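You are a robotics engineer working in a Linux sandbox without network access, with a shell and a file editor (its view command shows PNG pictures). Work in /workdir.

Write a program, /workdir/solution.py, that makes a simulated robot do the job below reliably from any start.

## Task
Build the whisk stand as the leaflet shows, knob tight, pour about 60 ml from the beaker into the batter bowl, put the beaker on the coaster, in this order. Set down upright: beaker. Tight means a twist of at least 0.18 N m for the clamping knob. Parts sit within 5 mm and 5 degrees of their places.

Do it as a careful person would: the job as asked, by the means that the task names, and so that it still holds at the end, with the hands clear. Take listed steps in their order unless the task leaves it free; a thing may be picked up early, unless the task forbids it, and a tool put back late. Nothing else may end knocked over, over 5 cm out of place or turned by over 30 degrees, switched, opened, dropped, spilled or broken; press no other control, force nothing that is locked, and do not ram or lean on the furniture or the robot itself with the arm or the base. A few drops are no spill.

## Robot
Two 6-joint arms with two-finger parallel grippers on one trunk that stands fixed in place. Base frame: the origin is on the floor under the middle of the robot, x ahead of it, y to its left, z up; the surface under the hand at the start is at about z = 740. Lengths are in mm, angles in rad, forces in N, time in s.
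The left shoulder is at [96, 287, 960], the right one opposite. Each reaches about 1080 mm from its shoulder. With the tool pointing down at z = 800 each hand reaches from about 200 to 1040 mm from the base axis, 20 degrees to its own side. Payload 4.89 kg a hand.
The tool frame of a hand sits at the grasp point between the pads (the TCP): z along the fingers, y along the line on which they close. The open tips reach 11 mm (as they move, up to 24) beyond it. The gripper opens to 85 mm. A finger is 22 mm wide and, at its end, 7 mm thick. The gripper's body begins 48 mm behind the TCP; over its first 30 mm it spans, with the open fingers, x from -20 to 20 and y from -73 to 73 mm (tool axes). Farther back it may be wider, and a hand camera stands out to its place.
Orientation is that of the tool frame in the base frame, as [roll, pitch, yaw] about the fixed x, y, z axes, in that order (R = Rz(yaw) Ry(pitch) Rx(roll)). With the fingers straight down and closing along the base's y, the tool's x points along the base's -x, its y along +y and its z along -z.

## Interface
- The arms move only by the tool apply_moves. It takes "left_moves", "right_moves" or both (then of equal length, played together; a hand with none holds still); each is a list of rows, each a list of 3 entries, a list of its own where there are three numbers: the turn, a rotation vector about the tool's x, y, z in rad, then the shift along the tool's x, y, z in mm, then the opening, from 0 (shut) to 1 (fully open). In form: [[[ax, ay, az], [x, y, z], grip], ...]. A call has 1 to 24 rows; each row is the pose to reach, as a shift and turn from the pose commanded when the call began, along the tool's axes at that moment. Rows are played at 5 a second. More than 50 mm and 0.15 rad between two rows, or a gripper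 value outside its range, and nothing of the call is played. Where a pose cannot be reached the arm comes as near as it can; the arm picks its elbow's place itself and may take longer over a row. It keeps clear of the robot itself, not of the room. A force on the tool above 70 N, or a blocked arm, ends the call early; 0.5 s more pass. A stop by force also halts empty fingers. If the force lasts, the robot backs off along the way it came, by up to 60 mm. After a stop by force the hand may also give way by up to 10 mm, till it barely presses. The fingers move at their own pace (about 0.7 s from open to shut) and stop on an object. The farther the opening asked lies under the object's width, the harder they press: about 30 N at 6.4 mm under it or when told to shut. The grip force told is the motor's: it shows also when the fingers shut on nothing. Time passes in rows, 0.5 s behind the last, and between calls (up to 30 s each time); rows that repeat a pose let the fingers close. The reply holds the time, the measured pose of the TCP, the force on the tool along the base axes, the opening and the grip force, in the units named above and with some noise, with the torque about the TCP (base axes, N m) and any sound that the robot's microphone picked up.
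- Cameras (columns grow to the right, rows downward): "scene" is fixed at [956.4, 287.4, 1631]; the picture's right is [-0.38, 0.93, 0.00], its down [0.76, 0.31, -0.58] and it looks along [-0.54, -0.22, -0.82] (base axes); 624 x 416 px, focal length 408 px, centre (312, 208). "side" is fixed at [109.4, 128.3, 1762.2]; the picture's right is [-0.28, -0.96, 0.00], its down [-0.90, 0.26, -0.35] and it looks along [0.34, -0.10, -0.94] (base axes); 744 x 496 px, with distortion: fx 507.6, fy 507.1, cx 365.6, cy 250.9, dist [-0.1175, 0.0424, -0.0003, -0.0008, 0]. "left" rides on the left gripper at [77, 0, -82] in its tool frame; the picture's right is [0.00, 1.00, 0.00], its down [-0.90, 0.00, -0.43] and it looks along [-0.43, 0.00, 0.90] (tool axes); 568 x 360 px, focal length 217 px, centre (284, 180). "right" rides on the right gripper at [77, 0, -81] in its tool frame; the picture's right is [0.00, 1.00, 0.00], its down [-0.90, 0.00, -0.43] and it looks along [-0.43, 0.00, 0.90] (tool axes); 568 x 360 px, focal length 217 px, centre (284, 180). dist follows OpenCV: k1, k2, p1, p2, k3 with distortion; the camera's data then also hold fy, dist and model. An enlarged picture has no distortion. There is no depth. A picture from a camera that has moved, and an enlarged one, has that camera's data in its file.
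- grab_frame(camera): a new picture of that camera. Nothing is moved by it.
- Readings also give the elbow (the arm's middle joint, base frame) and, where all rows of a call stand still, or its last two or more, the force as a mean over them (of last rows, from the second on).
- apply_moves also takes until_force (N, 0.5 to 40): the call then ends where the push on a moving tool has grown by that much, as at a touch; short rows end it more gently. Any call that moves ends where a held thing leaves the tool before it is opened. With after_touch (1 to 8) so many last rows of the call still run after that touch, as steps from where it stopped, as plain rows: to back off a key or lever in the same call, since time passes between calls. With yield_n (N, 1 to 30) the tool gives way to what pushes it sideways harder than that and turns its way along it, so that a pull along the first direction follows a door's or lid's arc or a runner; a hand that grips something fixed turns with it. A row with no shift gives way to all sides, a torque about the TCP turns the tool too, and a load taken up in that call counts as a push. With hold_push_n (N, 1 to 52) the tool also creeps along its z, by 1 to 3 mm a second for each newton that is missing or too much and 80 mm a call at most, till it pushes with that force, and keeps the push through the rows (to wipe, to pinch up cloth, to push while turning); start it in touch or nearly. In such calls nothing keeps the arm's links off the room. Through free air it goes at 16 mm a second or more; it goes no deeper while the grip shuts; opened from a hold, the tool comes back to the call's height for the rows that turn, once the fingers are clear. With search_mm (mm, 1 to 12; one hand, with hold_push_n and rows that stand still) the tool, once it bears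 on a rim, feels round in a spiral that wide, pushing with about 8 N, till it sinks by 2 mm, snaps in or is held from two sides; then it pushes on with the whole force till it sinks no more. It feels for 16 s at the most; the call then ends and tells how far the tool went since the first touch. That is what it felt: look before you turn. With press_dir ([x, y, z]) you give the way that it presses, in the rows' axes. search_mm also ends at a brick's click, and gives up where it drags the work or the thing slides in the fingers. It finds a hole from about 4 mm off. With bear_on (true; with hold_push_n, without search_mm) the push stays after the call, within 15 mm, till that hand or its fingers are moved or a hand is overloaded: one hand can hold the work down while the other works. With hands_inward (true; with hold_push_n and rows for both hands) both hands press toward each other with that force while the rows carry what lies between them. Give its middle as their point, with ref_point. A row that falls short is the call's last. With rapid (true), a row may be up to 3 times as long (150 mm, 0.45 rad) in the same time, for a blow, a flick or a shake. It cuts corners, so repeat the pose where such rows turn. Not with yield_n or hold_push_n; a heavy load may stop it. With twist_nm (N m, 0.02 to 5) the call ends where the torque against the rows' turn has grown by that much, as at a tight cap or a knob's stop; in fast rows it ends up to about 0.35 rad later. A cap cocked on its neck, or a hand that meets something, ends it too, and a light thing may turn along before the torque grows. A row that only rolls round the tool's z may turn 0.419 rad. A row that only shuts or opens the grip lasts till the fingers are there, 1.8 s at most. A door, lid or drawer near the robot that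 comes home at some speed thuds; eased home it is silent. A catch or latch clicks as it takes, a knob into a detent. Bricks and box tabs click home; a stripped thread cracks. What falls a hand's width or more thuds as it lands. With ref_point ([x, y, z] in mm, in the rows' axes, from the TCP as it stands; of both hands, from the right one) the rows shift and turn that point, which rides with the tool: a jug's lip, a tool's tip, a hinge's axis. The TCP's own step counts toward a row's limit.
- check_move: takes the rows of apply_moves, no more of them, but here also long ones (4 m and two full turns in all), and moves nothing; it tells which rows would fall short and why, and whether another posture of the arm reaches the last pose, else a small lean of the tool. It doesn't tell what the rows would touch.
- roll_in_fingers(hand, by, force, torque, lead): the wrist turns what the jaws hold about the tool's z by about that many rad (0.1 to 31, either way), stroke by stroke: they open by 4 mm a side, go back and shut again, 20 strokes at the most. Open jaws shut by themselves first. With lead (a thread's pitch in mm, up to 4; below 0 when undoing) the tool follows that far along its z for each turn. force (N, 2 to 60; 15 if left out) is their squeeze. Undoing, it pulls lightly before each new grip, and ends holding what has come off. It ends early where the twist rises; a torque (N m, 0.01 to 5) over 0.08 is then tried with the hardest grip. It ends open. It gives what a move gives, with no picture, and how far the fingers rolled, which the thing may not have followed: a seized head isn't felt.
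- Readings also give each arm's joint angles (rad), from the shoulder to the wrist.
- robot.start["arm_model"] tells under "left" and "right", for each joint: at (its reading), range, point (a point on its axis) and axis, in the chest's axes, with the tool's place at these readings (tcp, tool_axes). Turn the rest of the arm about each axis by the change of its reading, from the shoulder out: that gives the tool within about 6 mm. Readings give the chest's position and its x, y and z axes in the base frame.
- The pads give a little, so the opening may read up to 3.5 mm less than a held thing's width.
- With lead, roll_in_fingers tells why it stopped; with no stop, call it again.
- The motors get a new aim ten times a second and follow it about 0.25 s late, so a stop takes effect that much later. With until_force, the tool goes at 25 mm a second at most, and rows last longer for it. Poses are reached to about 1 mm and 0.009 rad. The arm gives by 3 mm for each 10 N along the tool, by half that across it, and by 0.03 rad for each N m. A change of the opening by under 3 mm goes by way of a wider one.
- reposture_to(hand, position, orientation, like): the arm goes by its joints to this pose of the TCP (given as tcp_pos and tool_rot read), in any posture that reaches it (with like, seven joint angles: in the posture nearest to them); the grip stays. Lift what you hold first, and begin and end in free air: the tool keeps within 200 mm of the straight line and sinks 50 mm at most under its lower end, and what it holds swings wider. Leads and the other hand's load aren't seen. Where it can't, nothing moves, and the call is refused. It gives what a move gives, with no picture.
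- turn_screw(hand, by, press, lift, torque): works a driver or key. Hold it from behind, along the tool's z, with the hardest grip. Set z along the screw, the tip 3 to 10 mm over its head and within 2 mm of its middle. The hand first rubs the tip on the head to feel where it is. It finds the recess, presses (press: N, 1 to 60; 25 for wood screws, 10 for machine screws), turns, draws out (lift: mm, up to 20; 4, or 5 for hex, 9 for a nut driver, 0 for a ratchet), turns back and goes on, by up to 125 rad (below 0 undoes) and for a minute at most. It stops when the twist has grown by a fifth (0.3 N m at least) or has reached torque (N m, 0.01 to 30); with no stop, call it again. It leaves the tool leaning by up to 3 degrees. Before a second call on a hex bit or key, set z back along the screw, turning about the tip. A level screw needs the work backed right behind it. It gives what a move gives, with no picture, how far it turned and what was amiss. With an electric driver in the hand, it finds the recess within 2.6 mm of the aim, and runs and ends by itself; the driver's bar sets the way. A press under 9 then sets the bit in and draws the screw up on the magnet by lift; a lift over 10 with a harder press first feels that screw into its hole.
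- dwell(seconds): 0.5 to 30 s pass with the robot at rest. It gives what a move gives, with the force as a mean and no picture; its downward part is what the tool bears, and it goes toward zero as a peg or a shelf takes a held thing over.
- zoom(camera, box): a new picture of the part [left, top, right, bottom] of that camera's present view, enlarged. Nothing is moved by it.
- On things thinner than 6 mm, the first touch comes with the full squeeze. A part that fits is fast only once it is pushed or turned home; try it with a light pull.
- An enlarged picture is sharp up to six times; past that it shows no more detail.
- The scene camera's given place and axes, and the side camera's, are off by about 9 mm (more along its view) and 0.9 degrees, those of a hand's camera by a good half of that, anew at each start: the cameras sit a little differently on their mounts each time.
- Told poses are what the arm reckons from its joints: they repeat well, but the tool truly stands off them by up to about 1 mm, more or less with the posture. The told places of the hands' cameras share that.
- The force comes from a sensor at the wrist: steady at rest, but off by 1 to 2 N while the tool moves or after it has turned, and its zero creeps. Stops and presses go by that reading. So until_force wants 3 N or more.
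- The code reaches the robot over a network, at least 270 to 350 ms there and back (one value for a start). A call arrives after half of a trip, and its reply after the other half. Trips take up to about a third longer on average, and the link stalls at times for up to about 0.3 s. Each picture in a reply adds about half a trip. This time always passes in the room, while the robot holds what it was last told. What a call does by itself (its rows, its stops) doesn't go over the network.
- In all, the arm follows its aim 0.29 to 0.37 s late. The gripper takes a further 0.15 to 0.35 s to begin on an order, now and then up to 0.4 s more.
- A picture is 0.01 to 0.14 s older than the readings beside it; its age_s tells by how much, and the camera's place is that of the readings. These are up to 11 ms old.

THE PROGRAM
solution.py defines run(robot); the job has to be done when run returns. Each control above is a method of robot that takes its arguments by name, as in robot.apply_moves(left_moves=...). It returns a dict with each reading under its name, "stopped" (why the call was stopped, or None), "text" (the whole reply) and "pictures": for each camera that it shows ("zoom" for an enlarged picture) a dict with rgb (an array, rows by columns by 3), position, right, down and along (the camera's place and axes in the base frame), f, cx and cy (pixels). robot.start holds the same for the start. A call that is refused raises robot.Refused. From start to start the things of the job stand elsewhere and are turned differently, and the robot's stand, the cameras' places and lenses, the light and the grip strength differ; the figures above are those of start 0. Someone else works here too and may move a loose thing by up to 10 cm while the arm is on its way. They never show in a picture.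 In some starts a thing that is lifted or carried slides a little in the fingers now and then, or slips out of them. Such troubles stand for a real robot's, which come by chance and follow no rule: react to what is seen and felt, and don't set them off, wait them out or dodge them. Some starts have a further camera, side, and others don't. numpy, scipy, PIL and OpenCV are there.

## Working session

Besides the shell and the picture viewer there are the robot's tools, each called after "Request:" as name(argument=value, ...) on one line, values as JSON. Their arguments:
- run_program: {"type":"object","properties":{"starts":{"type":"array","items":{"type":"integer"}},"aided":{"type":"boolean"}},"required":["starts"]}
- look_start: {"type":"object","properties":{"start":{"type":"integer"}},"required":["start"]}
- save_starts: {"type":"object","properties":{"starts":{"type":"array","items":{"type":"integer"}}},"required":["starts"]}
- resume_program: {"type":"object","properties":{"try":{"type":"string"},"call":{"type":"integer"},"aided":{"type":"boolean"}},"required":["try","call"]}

Start 0 reads:
clock: 0.0
left_tcp_pos: [526.6, 406.6, 1120.3]
left_tool_rot: [-3.14, 0.002, 3.14]
left_wrist_force: [0.0, 0.0, 0.0]
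left_moment: [0.0, 0.0, 0.0]
left_opening: 85.1
left_gripper_force: 0.0
left_joint angles: [-0.264, -0.106, 0.0, 1.728, 1.623, 1.569, -0.265]
left_elbow: [18.9, 401.9, 1382.9]
right_tcp_pos: [545.5, -127.6, 1133.3]
right_tool_rot: [-3.14, 0.0, -3.14]
right_wrist_force: [0.0, 0.0, 0.0]
right_moment: [0.0, 0.0, 0.0]
right_opening: 85.1
right_gripper_force: 0.0
right_joint angles: [0.304, 0.14, 0.0, 1.445, 1.585, 1.573, 0.302]
right_elbow: [114.0, -395.9, 1381.0]
chest position: [-0.1, -0.2, 960.1]
chest axes: [[1.0, 0.0, 0.0], [0.0, 1.0, 0.0], [0.0, 0.0, 1.0]]
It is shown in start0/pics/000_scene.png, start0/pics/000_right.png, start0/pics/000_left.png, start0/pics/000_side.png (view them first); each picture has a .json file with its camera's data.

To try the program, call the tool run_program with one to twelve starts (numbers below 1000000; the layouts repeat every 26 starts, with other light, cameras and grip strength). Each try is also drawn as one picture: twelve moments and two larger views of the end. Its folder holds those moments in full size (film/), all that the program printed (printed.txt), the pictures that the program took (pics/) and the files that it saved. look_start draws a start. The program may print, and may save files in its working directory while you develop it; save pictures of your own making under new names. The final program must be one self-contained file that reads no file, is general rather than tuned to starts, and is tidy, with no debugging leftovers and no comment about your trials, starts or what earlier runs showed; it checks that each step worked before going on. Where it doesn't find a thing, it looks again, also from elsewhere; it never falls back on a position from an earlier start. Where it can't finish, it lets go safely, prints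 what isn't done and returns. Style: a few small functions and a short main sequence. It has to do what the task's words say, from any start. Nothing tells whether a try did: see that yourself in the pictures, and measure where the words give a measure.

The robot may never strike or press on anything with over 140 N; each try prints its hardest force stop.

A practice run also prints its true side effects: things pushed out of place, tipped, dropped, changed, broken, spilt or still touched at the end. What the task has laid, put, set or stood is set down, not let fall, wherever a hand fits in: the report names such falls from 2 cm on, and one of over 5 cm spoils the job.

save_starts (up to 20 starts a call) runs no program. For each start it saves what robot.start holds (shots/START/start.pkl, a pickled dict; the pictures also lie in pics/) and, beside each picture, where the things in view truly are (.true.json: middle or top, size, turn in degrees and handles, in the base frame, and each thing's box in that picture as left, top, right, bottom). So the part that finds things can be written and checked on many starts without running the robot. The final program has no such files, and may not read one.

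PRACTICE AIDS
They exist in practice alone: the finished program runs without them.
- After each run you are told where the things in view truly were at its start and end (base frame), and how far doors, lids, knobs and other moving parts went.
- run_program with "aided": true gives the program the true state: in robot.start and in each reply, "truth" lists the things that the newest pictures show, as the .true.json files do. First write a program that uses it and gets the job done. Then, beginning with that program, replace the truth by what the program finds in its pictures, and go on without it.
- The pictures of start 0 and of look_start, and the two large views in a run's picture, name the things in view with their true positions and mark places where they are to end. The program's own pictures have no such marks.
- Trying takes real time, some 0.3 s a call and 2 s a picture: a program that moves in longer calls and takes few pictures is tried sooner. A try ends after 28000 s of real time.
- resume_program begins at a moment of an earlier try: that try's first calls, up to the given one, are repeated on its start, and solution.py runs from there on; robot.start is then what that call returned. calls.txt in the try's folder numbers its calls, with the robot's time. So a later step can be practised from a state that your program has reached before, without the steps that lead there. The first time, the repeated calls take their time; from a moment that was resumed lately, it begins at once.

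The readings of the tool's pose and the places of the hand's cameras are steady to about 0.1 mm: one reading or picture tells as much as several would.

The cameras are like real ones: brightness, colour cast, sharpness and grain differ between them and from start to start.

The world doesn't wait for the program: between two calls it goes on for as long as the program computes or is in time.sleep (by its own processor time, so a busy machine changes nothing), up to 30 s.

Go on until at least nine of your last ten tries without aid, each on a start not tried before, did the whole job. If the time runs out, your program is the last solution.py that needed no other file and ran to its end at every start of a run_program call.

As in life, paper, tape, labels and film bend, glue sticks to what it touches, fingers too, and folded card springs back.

```bash
cd /workdir; ls -laR . | head -50; for f in start0/pics/*.json; do echo $f; cat $f; echo; done; nproc; free -g; python3 -V; pip list 2>/dev/null
```

```text
.:
total 16
drwxr-xr-x  4 agent agent 4096 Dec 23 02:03 .
drwxr-xr-x 22 root  root  4096 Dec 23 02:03 ..
drwxr-xr-x  2 agent agent 4096 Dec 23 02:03 pics
drwxr-xr-x  3 agent agent 4096 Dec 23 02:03 start0

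./pics:
total 8
drwxr-xr-x 2 agent agent 4096 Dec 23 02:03 .
drwxr-xr-x 4 agent agent 4096 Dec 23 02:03 ..

./start0:
total 12
drwxr-xr-x 3 agent agent 4096 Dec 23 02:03 .
drwxr-xr-x 4 agent agent 4096 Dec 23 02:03 ..
drwxr-xr-x 2 agent agent 4096 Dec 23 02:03 pics

./start0/pics:
total 1660
drwxr-xr-x 2 agent agent   4096 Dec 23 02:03 .
drwxr-xr-x 3 agent agent   4096 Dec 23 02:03 ..
-rw-r--r-- 1 agent agent    192 Jan  1  1970 000_left.json
-rw-r--r-- 1 agent agent 316722 Jan  1  1970 000_left.png
-rw-r--r-- 1 agent agent    196 Jan  1  1970 000_right.json
-rw-r--r-- 1 agent agent 342965 Jan  1  1970 000_right.png
-rw-r--r-- 1 agent agent    194 Jan  1  1970 000_scene.json
-rw-r--r-- 1 agent agent 428532 Jan  1  1970 000_scene.png
-rw-r--r-- 1 agent agent    276 Jan  1  1970 000_side.json
-rw-r--r-- 1 agent agent 581125 Jan  1  1970 000_side.png
start0/pics/000_left.json
{"position": [449.4, 406.7, 1202.2], "right": [0.0008, 1.0, -0.0023], "down": [0.9023, 0.0002, 0.431], "along": [0.431, -0.0024, -0.9023], "f": 217.1, "cx": 284.0, "cy": 180.0, "age_s": 0.077}
start0/pics/000_right.json
{"position": [468.1, -127.8, 1214.6], "right": [-0.0019, 1.0, -0.0023], "down": [0.9028, 0.0027, 0.4299], "along": [0.4299, -0.0012, -0.9028], "f": 217.1, "cx": 284.0, "cy": 180.0, "age_s": 0.102}
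start0/pics/000_scene.json
{"position": [956.4, 287.4, 1631.0], "right": [-0.376, 0.9266, 0.0], "down": [0.7555, 0.3066, -0.579], "along": [-0.5365, -0.2177, -0.8153], "f": 407.7, "cx": 312.0, "cy": 208.0, "age_s": 0.072}
start0/pics/000_side.json
{"position": [109.4, 128.3, 1762.2], "right": [-0.2783, -0.9605, 0.0], "down": [-0.8994, 0.2606, -0.3509], "along": [0.337, -0.0976, -0.9364], "f": 507.6, "cx": 365.6, "cy": 250.9, "fy": 507.1, "dist": [-0.1175, 0.0424, -0.0003, -0.0008, 0], "model": "radial", "age_s": 0.074}
2
               total        used        free      shared  buff/cache   available
Mem:               3           0           3           0           0           3
Swap:              0           0           0
Python 3.13.15
```

View /workdir/start0/pics/000_scene.png

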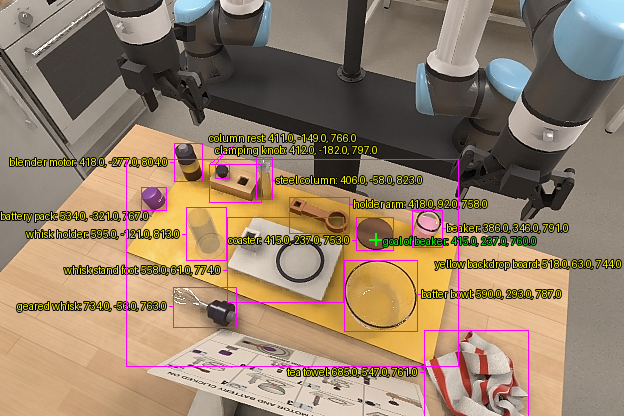

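View /workdir/start0/pics/000_right.png

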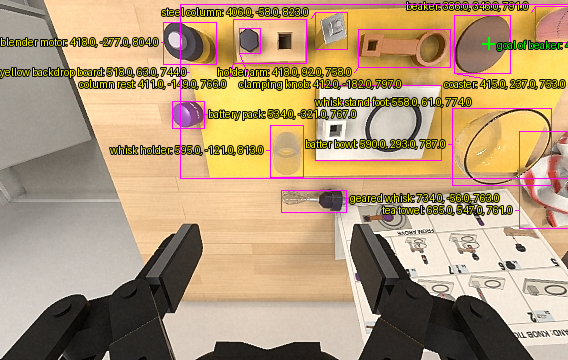

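View /workdir/start0/pics/000_left.png

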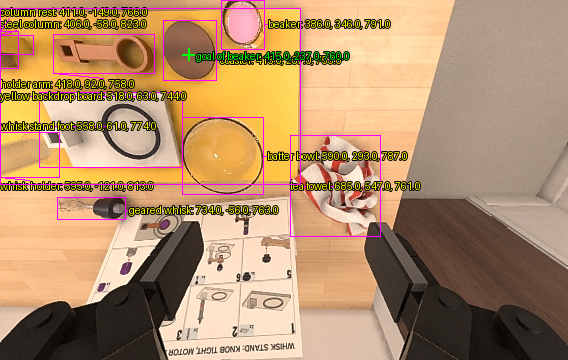

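View /workdir/start0/pics/000_side.png

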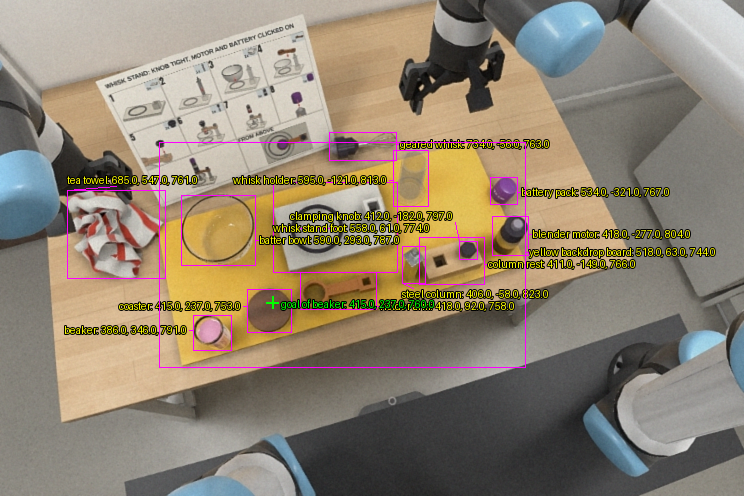

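```bash
cd /workdir; cat > solution.py <<'EOF'
import numpy as np, json, pickle
from PIL import Image
def run(robot):
    s=robot.start
    print({k:v for k,v in s.items() if k not in('pictures',)})
    def z(cam,box,name):
        r=robot.zoom(camera=cam,box=box)
        p=r['pictures']['zoom']
        print(name,{k:v for k,v in p.items() if k!='rgb'},p['rgb'].shape, r.get('clock'), r['text'])
        Image.fromarray(p['rgb']).save(name+'.png')
    z('side',[90,10,340,200],'leaf')
    z('side',[95,60,219,143],'leaf1')
    z('side',[200,15,324,98],'leaf2')
    z('side',[120,110,244,193],'leaf3')
    z('side',[215,85,339,168],'leaf4')
    z('side',[310,110,434,193],'whisk')
    z('side',[270,185,400,272],'foot')
    z('side',[400,200,540,293],'rest')
    z('side',[280,245,404,328],'arm')
    z('side',[180,275,304,358],'beaker')
    z('scene',[165,135,285,215],'s_rest')
    z('scene',[220,205,350,300],'s_foot')
    z('scene',[160,270,250,330],'s_whisk')
    z('scene',[280,185,384,255],'s_arm')
    z('scene',[380,190,484,260],'s_beaker')
    z('scene',[125,180,245,260],'s_batt')
    z('scene',[325,255,445,335],'s_bowl')
EOF
```

```text
(no output)
```

Request:
run_program(starts=[0], aided=true)

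```text
start 0: the program ran to its end; ended at 12 s after 17 calls; force stops 0; side effects: none; picture: runs/001_start0/film.png
truly, at the start (base frame, mm): whisk stand foot middle [558.0, 61.0, 774.0], turned -89.0 degrees; steel column middle [406.0, -58.0, 823.0], turned 108.0 degrees; batter bowl middle [590.0, 293.0, 787.0], turned -114.0 degrees; holder arm middle [418.0, 92.0, 758.0], turned -92.0 degrees; geared whisk middle [734.0, -56.0, 763.0], turned 178.0 degrees; clamping knob middle [412.0, -182.0, 797.0], turned -89.0 degrees; blender motor middle [418.0, -277.0, 804.0], turned -54.0 degrees; battery pack middle [534.0, -321.0, 767.0], turned -155.0 degrees; beaker middle [386.0, 346.0, 791.0], turned 73.0 degrees; coaster middle [415.0, 237.0, 753.0], turned -89.0 degrees; whisk holder middle [595.0, -121.0, 813.0], turned -89.0 degrees; column rest middle [411.0, -149.0, 766.0], turned -89.0 degrees; tea towel middle [685.0, 547.0, 761.0], its own corners [[803.0, 566.0, 741.0], [676.0, 620.0, 741.0], [618.0, 479.0, 741.0], [644.0, 436.0, 741.0]], 22% lying open; yellow backdrop board middle [518.0, 63.0, 744.0], turned -89.0 degrees
truly, at the end (base frame, mm): whisk stand foot middle [558.0, 61.0, 774.0], turned -89.0 degrees; steel column middle [406.0, -58.0, 823.0], turned 108.0 degrees; batter bowl middle [590.0, 293.0, 787.0], turned -114.0 degrees; holder arm middle [418.0, 92.0, 758.0], turned -92.0 degrees; geared whisk middle [734.0, -56.0, 763.0], turned 178.0 degrees; clamping knob middle [412.0, -182.0, 797.0], turned -89.0 degrees; blender motor middle [418.0, -277.0, 804.0], turned -54.0 degrees; battery pack middle [534.0, -321.0, 767.0], turned -155.0 degrees; beaker middle [386.0, 346.0, 791.0], turned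 73.0 degrees; coaster middle [415.0, 237.0, 753.0], turned -89.0 degrees; whisk holder middle [595.0, -121.0, 813.0], turned -89.0 degrees; column rest middle [411.0, -149.0, 766.0], turned -89.0 degrees; tea towel middle [685.0, 547.0, 761.0], its own corners [[803.0, 566.0, 741.0], [676.0, 620.0, 741.0], [618.0, 479.0, 741.0], [644.0, 436.0, 741.0]], 22% lying open; yellow backdrop board middle [518.0, 63.0, 744.0], turned -89.0 degrees
s; it has an f, cx and cy of its own
beaker {'position': array([ 109.4,  128.3, 1762.2]), 'right': array([-0.2783, -0.9605,  0.    ]), 'down': array([-0.8994,  0.2606, -0.3509]), 'along': array([ 0.337 , -0.0976, -0.9364]), 'f': 2961.2, 'cx': 1104.0, 'cy': -139.8, 'age_s': 0.083} (500, 744, 3) None 5.83 times; it has an f, cx and cy of its own
s_rest {'position': array([ 956.4,  287.4, 1631. ]), 'right': array([-0.376 ,  0.9266,  0.    ]), 'down': array([ 0.7555,  0.3066, -0.579 ]), 'along': array([-0.5365, -0.2177, -0.8153]), 'f': 2120.2, 'cx': 764.4, 'cy': 379.6, 'age_s': 0.102} (416, 624, 3) None 5.20 times; it has an f, cx and cy of its own
s_foot {'position': array([ 956.4,  287.4, 1631. ]), 'right': array([-0.376 ,  0.9266,  0.    ]), 'down': array([ 0.7555,  0.3066, -0.579 ]), 'along': array([-0.5365, -0.2177, -0.8153]), 'f': 1785.4, 'cx': 430.2, 'cy': 13.1, 'age_s': 0.086} (416, 624, 3) None 4.38 times; it has an f, cx and cy of its own
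s_whisk {'position': array([ 956.4,  287.4, 1631. ]), 'right': array([-0.376 ,  0.9266,  0.    ]), 'down': array([ 0.7555,  0.3066, -0.579 ]), 'along': array([-0.5365, -0.2177, -0.8153]), 'f': 2826.9, 'cx': 1053.9, 'cy': -429.9, 'age_s': 0.093} (416, 624, 3) None 6.93 times; it has an f, cx and cy of its own
s_arm {'position': array([ 956.4,  287.4, 1631. ]), 'right': array([-0.376 ,  0.9266,  0.    ]), 'down': array([ 0.7555,  0.3066, -0.579 ]), 'along': array([-0.5365, -0.2177, -0.8153]), 'f': 2423.1, 'cx': 193.1, 'cy': 136.7, 'age_s': 0.073} (416, 624, 3) None 5.94 times; it has an f, cx and cy of its own
s_beaker {'position': array([ 956.4,  287.4, 1631. ]), 'right': array([-0.376 ,  0.9266,  0.    ]), 'down': array([ 0.7555,  0.3066, -0.579 ]), 'along': array([-0.5365, -0.2177, -0.8153]), 'f': 2423.1, 'cx': -401.1, 'cy': 107.0, 'age_s': 0.087} (416, 624, 3) None 5.94 times; it has an f, cx and cy of its own
s_batt {'position': array([ 956.4,  287.4, 1631. ]), 'right': array([-0.376 ,  0.9266,  0.    ]), 'down': array([ 0.7555,  0.3066, -0.579 ]), 'along': array([-0.5365, -0.2177, -0.8153]), 'f': 2120.2, 'cx': 972.4, 'cy': 145.6, 'age_s': 0.074} (416, 624, 3) None 5.20 times; it has an f, cx and cy of its own
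s_bowl {'position': array([ 956.4,  287.4, 1631. ]), 'right': array([-0.376 ,  0.9266,  0.    ]), 'down': array([ 0.7555,  0.3066, -0.579 ]), 'along': array([-0.5365, -0.2177, -0.8153]), 'f': 2120.2, 'cx': -67.6, 'cy': -244.4, 'age_s': 0.101} (416, 624, 3) None 5.20 times; it has an f, cx and cy of its own
```

Request:
save_starts(starts=[0,1,2,3,4,5,6,7,8,9,10,11,12,13,14,15,16,17,18,19])

```text
shots/0: start.pkl, pics/000_scene.true.json, pics/000_right.true.json, pics/000_left.true.json, pics/000_side.true.json
shots/1: start.pkl, pics/000_scene.true.json, pics/000_right.true.json, pics/000_left.true.json, pics/000_side.true.json
shots/2: start.pkl, pics/000_scene.true.json, pics/000_right.true.json, pics/000_left.true.json, pics/000_side.true.json
shots/3: start.pkl, pics/000_scene.true.json, pics/000_right.true.json, pics/000_left.true.json, pics/000_side.true.json
shots/4: start.pkl, pics/000_scene.true.json, pics/000_right.true.json, pics/000_left.true.json, pics/000_side.true.json
shots/5: start.pkl, pics/000_scene.true.json, pics/000_right.true.json, pics/000_left.true.json, pics/000_side.true.json
shots/6: start.pkl, pics/000_scene.true.json, pics/000_right.true.json, pics/000_left.true.json, pics/000_side.true.json
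shots/7: start.pkl, pics/000_scene.true.json, pics/000_right.true.json, pics/000_left.true.json, pics/000_side.true.json
shots/8: start.pkl, pics/000_scene.true.json, pics/000_right.true.json, pics/000_left.true.json, pics/000_side.true.json
shots/9: start.pkl, pics/000_scene.true.json, pics/000_right.true.json, pics/000_left.true.json, pics/000_side.true.json
shots/10: start.pkl, pics/000_scene.true.json, pics/000_right.true.json, pics/000_left.true.json, pics/000_side.true.json
shots/11: start.pkl, pics/000_scene.true.json, pics/000_right.true.json, pics/000_left.true.json, pics/000_side.true.json
shots/12: start.pkl, pics/000_scene.true.json, pics/000_right.true.json, pics/000_left.true.json, pics/000_side.true.json
shots/13: start.pkl, pics/000_scene.true.json, pics/000_right.true.json, pics/000_left.true.json, pics/000_side.true.json
shots/14: start.pkl, pics/000_scene.true.json, pics/000_right.true.json, pics/000_left.true.json, pics/000_side.true.json
shots/15: start.pkl, pics/000_scene.true.json, pics/000_right.true.json, pics/000_left.true.json, pics/000_side.true.json
shots/16: start.pkl, pics/000_scene.true.json, pics/000_right.true.json, pics/000_left.true.json, pics/000_side.true.json
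shots/17: start.pkl, pics/000_scene.true.json, pics/000_right.true.json, pics/000_left.true.json, pics/000_side.true.json
shots/18: start.pkl, pics/000_scene.true.json, pics/000_right.true.json, pics/000_left.true.json, pics/000_side.true.json
shots/19: start.pkl, pics/000_scene.true.json, pics/000_right.true.json, pics/000_left.true.json, pics/000_side.true.json
```

```bash
cd /workdir; ls -R runs/001_start0 | head -80; head -c 9000 runs/001_start0/printed.txt; cat shots/0/pics/000_scene.true.json
```

```text
runs/001_start0:
arm.png
beaker.png
calls.txt
film
film.png
foot.png
leaf.png
leaf1.png
leaf2.png
leaf3.png
leaf4.png
pics
printed.txt
rest.png
s_arm.png
s_batt.png
s_beaker.png
s_bowl.png
s_foot.png
s_rest.png
s_whisk.png
solution.py
whisk.png

runs/001_start0/film:
00_0s.png
01_0s.png
02_6s.png
03_6s.png
04_6s.png
05_6s.png
06_11s.png
07_11s.png
08_11s.png
09_11s.png
10_12s.png
11_12s.png

runs/001_start0/pics:
000_left.json
000_left.png
000_right.json
000_right.png
000_scene.json
000_scene.png
000_side.json
000_side.png
001_zoom.json
001_zoom.png
002_zoom.json
002_zoom.png
003_zoom.json
003_zoom.png
004_zoom.json
004_zoom.png
005_zoom.json
005_zoom.png
006_zoom.json
006_zoom.png
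007_zoom.json
007_zoom.png
008_zoom.json
008_zoom.png
010_zoom.json
010_zoom.png
011_zoom.json
011_zoom.png
012_zoom.json
012_zoom.png
013_zoom.json
013_zoom.png
014_zoom.json
014_zoom.png
015_zoom.json
015_zoom.png
016_zoom.json
016_zoom.png
018_zoom.json
018_zoom.png
{'stopped': None, 'text': 'clock: 0.0\nleft_tcp_pos: [526.6, 406.6, 1120.3]\nleft_tool_rot: [-3.14, 0.002, 3.14]\nleft_wrist_force: [0.0, 0.0, 0.0]\nleft_moment: [0.0, 0.0, 0.0]\nleft_opening: 85.1\nleft_gripper_force: 0.0\nleft_joint angles: [-0.264, -0.106, 0.0, 1.728, 1.623, 1.569, -0.265]\nleft_elbow: [18.9, 401.9, 1382.9]\nright_tcp_pos: [545.5, -127.6, 1133.3]\nright_tool_rot: [-3.14, 0.0, -3.14]\nright_wrist_force: [0.0, 0.0, 0.0]\nright_moment: [0.0, 0.0, 0.0]\nright_opening: 85.1\nright_gripper_force: 0.0\nright_joint angles: [0.304, 0.14, 0.0, 1.445, 1.585, 1.573, 0.302]\nright_elbow: [114.0, -395.9, 1381.0]\nchest position: [-0.1, -0.2, 960.1]\nchest axes: [[1.0, 0.0, 0.0], [0.0, 1.0, 0.0], [0.0, 0.0, 1.0]]', 'clock': 0.0, 'left_tcp_pos': [526.6, 406.6, 1120.3], 'left_tool_rot': [-3.14, 0.002, 3.14], 'left_wrist_force': [0.0, 0.0, 0.0], 'left_moment': [0.0, 0.0, 0.0], 'left_opening': 85.1, 'left_gripper_force': 0.0, 'left_joint angles': [-0.264, -0.106, 0.0, 1.728, 1.623, 1.569, -0.265], 'left_elbow': [18.9, 401.9, 1382.9], 'right_tcp_pos': [545.5, -127.6, 1133.3], 'right_tool_rot': [-3.14, 0.0, -3.14], 'right_wrist_force': [0.0, 0.0, 0.0], 'right_moment': [0.0, 0.0, 0.0], 'right_opening': 85.1, 'right_gripper_force': 0.0, 'right_joint angles': [0.304, 0.14, 0.0, 1.445, 1.585, 1.573, 0.302], 'right_elbow': [114.0, -395.9, 1381.0], 'chest position': [-0.1, -0.2, 960.1], 'chest axes': [[1.0, 0.0, 0.0], [0.0, 1.0, 0.0], [0.0, 0.0, 1.0]], 'truth': [{'name': 'whisk stand foot', 'centre': [558.0, 61.0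, 774.0], 'size': [235.0, 150.0, 52.0], 'yaw': -89.0, 'tilt': 0, 'foot_top_z': [748.0, 801.0]}, {'name': 'steel column', 'centre': [406.0, -58.0, 823.0], 'size': [30.0, 30.0, 150.0], 'yaw': 108.0, 'tilt': 0, 'foot_top_z': [748.0, 898.0]}, {'name': 'batter bowl', 'centre': [590.0, 293.0, 787.0], 'size': [148.0, 148.0, 76.0], 'yaw': -114.0, 'tilt': 0, 'foot_top_z': [749.0, 824.0]}, {'name': 'holder arm', 'centre': [418.0, 92.0, 758.0], 'size': [154.0, 58.0, 20.0], 'yaw': -92.0, 'tilt': 0, 'foot_top_z': [748.0, 769.0]}, {'name': 'geared whisk', 'centre': [734.0, -56.0, 763.0], 'size': [52.0, 52.0, 156.0], 'yaw': 178.0, 'tilt': 86, 'foot_top_z': [731.0, 795.0]}, {'name': 'clamping knob', 'centre': [412.0, -182.0, 797.0], 'size': [33.0, 29.0, 25.0], 'yaw': -89.0, 'tilt': 0, 'foot_top_z': [784.0, 809.0]}, {'name': 'blender motor', 'centre': [418.0, -277.0, 804.0], 'size': [49.0, 49.0, 112.0], 'yaw': -54.0, 'tilt': 0, 'foot_top_z': [748.0, 860.0]}, {'name': 'battery pack', 'centre': [534.0, -321.0, 767.0], 'size': [47.0, 47.0, 43.0], 'yaw': -155.0, 'tilt': 14, 'foot_top_z': [738.0, 795.0]}, {'name': 'beaker', 'centre': [386.0, 346.0, 791.0], 'size': [55.0, 54.0, 85.0], 'yaw': 73.0, 'tilt': 0, 'foot_top_z': [749.0, 834.0]}, {'name': 'coaster', 'centre': [415.0, 237.0, 753.0], 'size': [90.0, 90.0, 8.0], 'yaw': -89.0, 'tilt': 0, 'foot_top_z': [749.0, 757.0]}, {'name': 'whisk holder', 'centre': [595.0, -121.0, 813.0], 'size': [72.0, 72.0, 130.0], 'yaw': -89.0, 'tilt': 0, 'foot_top_z': [748.0, 878.0]}, {'name': 'column rest', 'centre': [411.0, -149.0, 766.0], 'size': [120.0, 60.0, 36.0], 'yaw': -89.0, 'tilt': 0, 'foot_top_z': [748.0, 784.0]}, {'name': 'tea towel', 'centre': [685.0, 547.0, 761.0], 'corners': [[565.0, 498.0, 746.0], [669.0, 419.0, 756.0], [821.0, 573.0, 759.0], [772.0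, 631.0, 757.0]], 'top_z': 812.0, 'own_corners': [[803.0, 566.0, 741.0], [676.0, 620.0, 741.0], [618.0, 479.0, 741.0], [644.0, 436.0, 741.0]], 'lies_open': 0.22}, {'name': 'yellow backdrop board', 'centre': [518.0, 63.0, 744.0], 'size': [740.0, 320.0, 8.0], 'yaw': -89.0, 'tilt': 0, 'foot_top_z': [740.0, 749.0]}], 'arm_model': {'left': {'at': [-0.26354, -0.10577, 0.0, 1.7284, 1.62351, 1.56957, -0.26494], 'range': [[-2.96706, 2.96706], [-1.65806, 1.95477], [0.0, 0.0], [0.03491, 2.86234], [-1.15192, 4.76475], [-2.96706, 2.96706], [-3.05433, 3.05433]], 'point': [[60.0, 420.0, 0.0], [96.0, 286.8, 0.0], [96.0, 286.8, 0.0], [18.5, 401.6, 422.6], [396.5, 503.5, 402.3], [429.6, 380.9, 402.3], [526.2, 406.9, 302.3]], 'axis': [[0.0, 0.0, -1.0], [-0.2605, 0.9655, 0.0], [0.0, 0.0, 0.0], [-0.2605, 0.9655, 0.0], [0.2605, -0.9655, 0.0], [0.9655, 0.2605, 0.0007], [-0.001, 0.0011, 1.0]], 'slides': [False, False, False, False, False, False, False], 'tcp': [526.4, 406.7, 160.3], 'tool_axes': [[-1.0, 0.0014, -0.001], [0.0014, 1.0, -0.0011], [0.001, -0.0011, -1.0]]}, 'right': {'at': [0.30351, 0.1391, 0.0, 1.44566, 1.58441, 1.57167, 0.30194], 'range': [[-2.96706, 2.96706], [-1.65806, 1.95477], [0.0, 0.0], [0.03491, 2.86234], [-1.15192, 4.76475], [-2.96706, 2.96706], [-3.05433, 3.05433]], 'point': [[60.0, -420.0, 0.0], [18.8, -288.3, 0.0], [18.8, -288.3, 0.0], [114.1, -395.7, 420.9], [488.2, -278.6, 415.4], [450.2, -157.4, 415.4], [545.6, -127.6, 315.4]], 'axis': [[0.0, 0.0, 1.0], [-0.2989, 0.9543, 0.0], [0.0, 0.0, 0.0], [-0.2989, 0.9543, 0.0], [0.2989, -0.9543, 0.0], [-0.9543, -0.2989, 0.0004], [-0.0001, -0.001, -1.0]], 'slides': [False, False, False, False, False, False, False], 'tcp': [545.6, -127.7, 173.4], 'tool_axes': [[-1.0, -0.0015, 0.0001], [-0.0015, 1.0, -0.001], [-0.0001, -0.001, -1.0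]]}}}
leaf {'position': array([ 109.4,  128.3, 1762.2]), 'right': array([-0.2783, -0.9605,  0.    ]), 'down': array([-0.8994,  0.2606, -0.3509]), 'along': array([ 0.337 , -0.0976, -0.9364]), 'f': 1248.2, 'cx': 760.7, 'cy': 625.6, 'age_s': 0.081} (500, 744, 3) None 2.46 times; it has an f, cx and cy of its own
leaf1 {'position': array([ 109.4,  128.3, 1762.2]), 'right': array([-0.2783, -0.9605,  0.    ]), 'down': array([-0.8994,  0.2606, -0.3509]), 'along': array([ 0.337 , -0.0976, -0.9364]), 'f': 2810.0, 'cx': 1566.4, 'cy': 1106.5, 'age_s': 0.075} (500, 744, 3) None 5.54 times; it has an f, cx and cy of its own
leaf2 {'position': array([ 109.4,  128.3, 1762.2]), 'right': array([-0.2783, -0.9605,  0.    ]), 'down': array([-0.8994,  0.2606, -0.3509]), 'along': array([ 0.337 , -0.0976, -0.9364]), 'f': 2826.6, 'cx': 966.2, 'cy': 1362.0, 'age_s': 0.069} (500, 744, 3) None 5.57 times; it has an f, cx and cy of its own
leaf3 {'position': array([ 109.4,  128.3, 1762.2]), 'right': array([-0.2783, -0.9605,  0.    ]), 'down': array([-0.8994,  0.2606, -0.3509]), 'along': array([ 0.337 , -0.0976, -0.9364]), 'f': 2873.3, 'cx': 1437.2, 'cy': 828.1, 'age_s': 0.079} (500, 744, 3) None 5.66 times; it has an f, cx and cy of its own
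leaf4 {'position': array([ 109.4,  128.3, 1762.2]), 'right': array([-0.2783, -0.9605,  0.    ]), 'down': array([-0.8994,  0.2606, -0.3509]), 'along': array([ 0.337 , -0.0976, -0.9364]), 'f': 2939.8, 'cx': 894.5, 'cy': 982.5, 'age_s': 0.08} (500, 744, 3) None 5.79 times; it has an f, cx and cy of its own
whisk {'position': array([ 109.4,  128.3, 1762.2]), 'right': array([-0.2783, -0.9605,  0.    ]), 'down': array([-0.8994,  0.2606, -0.3509]), 'along': array([ 0.337 , -0.0976, -0.9364]), 'f': 3001.4, 'cx': 333.3, 'cy': 843.2, 'age_s': 0.077} (500, 744, 3) None 5.91 times; it has an f, cx and cy of its own
foot {'position': array([ 109.4,  128.3, 1762.2]), 'right': array([-0.2783, -0.9605,  0.    ]), 'down': array([-0.8994,  0.2606, -0.3509]), 'along': array([ 0.337 , -0.0976, -0.9364]), 'f': 2890.9, 'cx': 547.4, 'cy': 378.6, 'age_s': 0.101} (500, 744, 3) None 5.70 times; it has an f, cx and cy of its own
rest {'position': array([ 109.4,  128.3, 1762.2]), 'right': array([-0.2783, -0.9605,  0.    ]), 'down': array([-0.8994,  0.2606, -0.3509]), 'along': array([ 0.337 , -0.0976, -0.9364]), 'f': 2646.5, 'cx': -179.5, 'cy': 273.1, 'age_s': 0.072} (500, 744, 3) None 5.21 times; it has an f, cx and cy of its own
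arm {'position': array([ 109.4,  128.3, 1762.2]), 'right': array([-0.2783, -0.9605,  0.    ]), 'down': array([-0.8994,  0.2606, -0.3509]), 'along': array([ 0.337 , -0.0976, -0.9364]), 'f': 3028.7, 'cx': 513.7, 'cy': 36.2, 'age_s': 0.089} (500, 744, 3) None 5.97 times; it has an f, cx and cy of its own
beaker {'position': array([ 109.4,  128.3, 1762.2]), 'right': array([-0.2783, -0.9605,  0.    ]), 'down': array([-0.8994,  0.2606, -0.3509]), 'along': array([ 0.337 , -0.0976, -0.9364]), 'f': 2961.2, 'cx': 1104.0, 'cy': -139.8, 'age_s': 0.083} (500, 744, 3) None 5.83 times; it has an f, cx and cy of its own
s_rest {'position': array([ 956.4,  287.4, 1631. ]), 'right': array([-0.376 ,  0.9266,  0.    ]), 'down': array([ 0.7555,  0.3066, -0.579 ]), 'along': array([-0.5365, -0.2177, -0.8153]), 'f': 2120.2, 'cx': 764.4, 'cy': 379.6, 'age_s': 0.102} (416, 624, 3) None 5.20 times; it has an f, cx and cy of its own
s_foot {'position': array([ 956.4,  287.4, 1631. ]), 'right': array([-0.376 ,  0.9266,  0.    ]), 'down': array([ 0.7555,  0.3066, -0.579 ]), 'along': array([-0.5365, -0.2177, -0.8153]), 'f': 1785.4, 'cx': 430.2, 'cy': 13.1, 'age_s': 0.086} (416, 624, 3) None 4.38 times; it has an f, cx and cy of its own
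s_whisk {'position': array([ 956.4,  287.4, 1631. ]), 'right': array([-0.376 ,  0.9266,  0.    ]), 'down': array([ 0.7555,  0.3066, -0.579 ]), 'along': array([-0.5365, -0.2177, -0.8153]){"time_s": 0.0, "things": [{"name": "whisk stand foot", "centre": [558.0, 61.0, 774.0], "size": [235.0, 150.0, 52.0], "yaw": -89.0, "tilt": 0, "foot_top_z": [748.0, 801.0], "box": [227, 217, 343, 302]}, {"name": "steel column", "centre": [406.0, -58.0, 823.0], "size": [30.0, 30.0, 150.0], "yaw": 108.0, "tilt": 0, "foot_top_z": [748.0, 898.0], "box": [256, 157, 272, 199]}, {"name": "batter bowl", "centre": [590.0, 293.0, 787.0], "size": [148.0, 148.0, 76.0], "yaw": -114.0, "tilt": 0, "foot_top_z": [749.0, 824.0], "box": [344, 260, 417, 331]}, {"name": "holder arm", "centre": [418.0, 92.0, 758.0], "size": [154.0, 58.0, 20.0], "yaw": -92.0, "tilt": 0, "foot_top_z": [748.0, 769.0], "box": [289, 197, 349, 233]}, {"name": "geared whisk", "centre": [734.0, -56.0, 763.0], "size": [52.0, 52.0, 156.0], "yaw": 178.0, "tilt": 86, "foot_top_z": [731.0, 795.0], "box": [173, 287, 236, 327]}, {"name": "clamping knob", "centre": [412.0, -182.0, 797.0], "size": [33.0, 29.0, 25.0], "yaw": -89.0, "tilt": 0, "foot_top_z": [784.0, 809.0], "box": [215, 164, 229, 178]}, {"name": "blender motor", "centre": [418.0, -277.0, 804.0], "size": [49.0, 49.0, 112.0], "yaw": -54.0, "tilt": 0, "foot_top_z": [748.0, 860.0], "box": [174, 143, 202, 181]}, {"name": "battery pack", "centre": [534.0, -321.0, 767.0], "size": [47.0, 47.0, 43.0], "yaw": -155.0, "tilt": 14, "foot_top_z": [738.0, 795.0], "box": [141, 187, 166, 210]}, {"name": "beaker", "centre": [386.0, 346.0, 791.0], "size": [55.0, 54.0, 85.0], "yaw": 73.0, "tilt": 0, "foot_top_z": [749.0, 834.0], "box": [412, 210, 442, 247]}, {"name": "coaster", "centre": [415.0, 237.0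, 753.0], "size": [90.0, 90.0, 8.0], "yaw": -89.0, "tilt": 0, "foot_top_z": [749.0, 757.0], "box": [356, 217, 393, 250]}, {"name": "whisk holder", "centre": [595.0, -121.0, 813.0], "size": [72.0, 72.0, 130.0], "yaw": -89.0, "tilt": 0, "foot_top_z": [748.0, 878.0], "box": [186, 207, 226, 260]}, {"name": "column rest", "centre": [411.0, -149.0, 766.0], "size": [120.0, 60.0, 36.0], "yaw": -89.0, "tilt": 0, "foot_top_z": [748.0, 784.0], "box": [209, 164, 261, 202]}, {"name": "tea towel", "centre": [685.0, 547.0, 761.0], "corners": [[565.0, 498.0, 746.0], [669.0, 419.0, 756.0], [821.0, 573.0, 759.0], [772.0, 631.0, 757.0]], "top_z": 812.0, "own_corners": [[803.0, 566.0, 741.0], [676.0, 620.0, 741.0], [618.0, 479.0, 741.0], [644.0, 436.0, 741.0]], "lies_open": 0.22, "box": [424, 330, 528, 416]}, {"name": "yellow backdrop board", "centre": [518.0, 63.0, 744.0], "size": [740.0, 320.0, 8.0], "yaw": -89.0, "tilt": 0, "foot_top_z": [740.0, 749.0], "box": [126, 159, 458, 366]}]}
```

View /workdir/runs/001_start0/leaf.png

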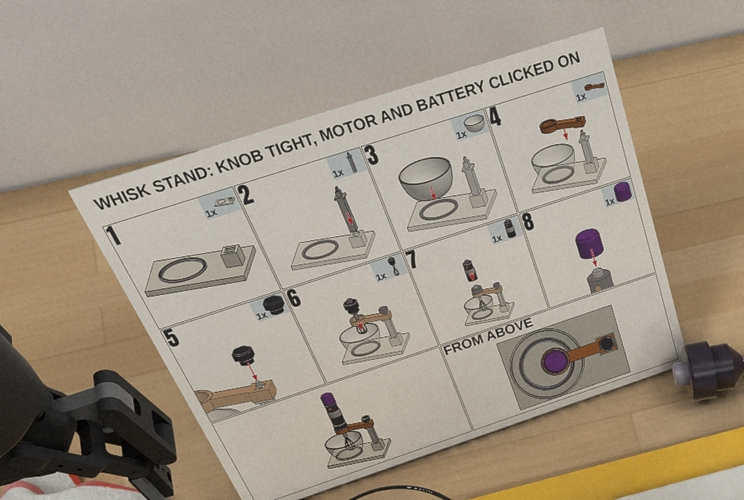

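```bash
cd /workdir; mkdir -p tools tmp; cat > tools/mont.py <<'EOF'
import sys
from PIL import Image, ImageDraw
out=sys.argv[1]; cols=int(sys.argv[2]); sc=float(sys.argv[3]); fs=sys.argv[4:]
ims=[Image.open(f).convert('RGB') for f in fs]
ims=[i.resize((int(i.width*sc),int(i.height*sc)),Image.LANCZOS) for i in ims]
w=max(i.width for i in ims);h=max(i.height for i in ims)
M=Image.new('RGB',(w*cols,h*((len(ims)+cols-1)//cols)))
for k,i in enumerate(ims):
    ImageDraw.Draw(i).text((2,2),'/'.join(fs[k].split('/')[-3:]),fill=(0,255,0))
    M.paste(i,(k%cols*w,k//cols*h))
M.save(out)
EOF
cd runs/001_start0; python3 ../../tools/mont.py ../../tmp/a.png 2 1 leaf1.png leaf2.png leaf3.png leaf4.png; python3 ../../tools/mont.py ../../tmp/b.png 2 1 s_rest.png s_foot.png s_whisk.png s_arm.png s_beaker.png s_batt.png;  python3 ../../tools/mont.py ../../tmp/c.png 2 0.9 whisk.png foot.png rest.png arm.png
```

```text
(no output)
```

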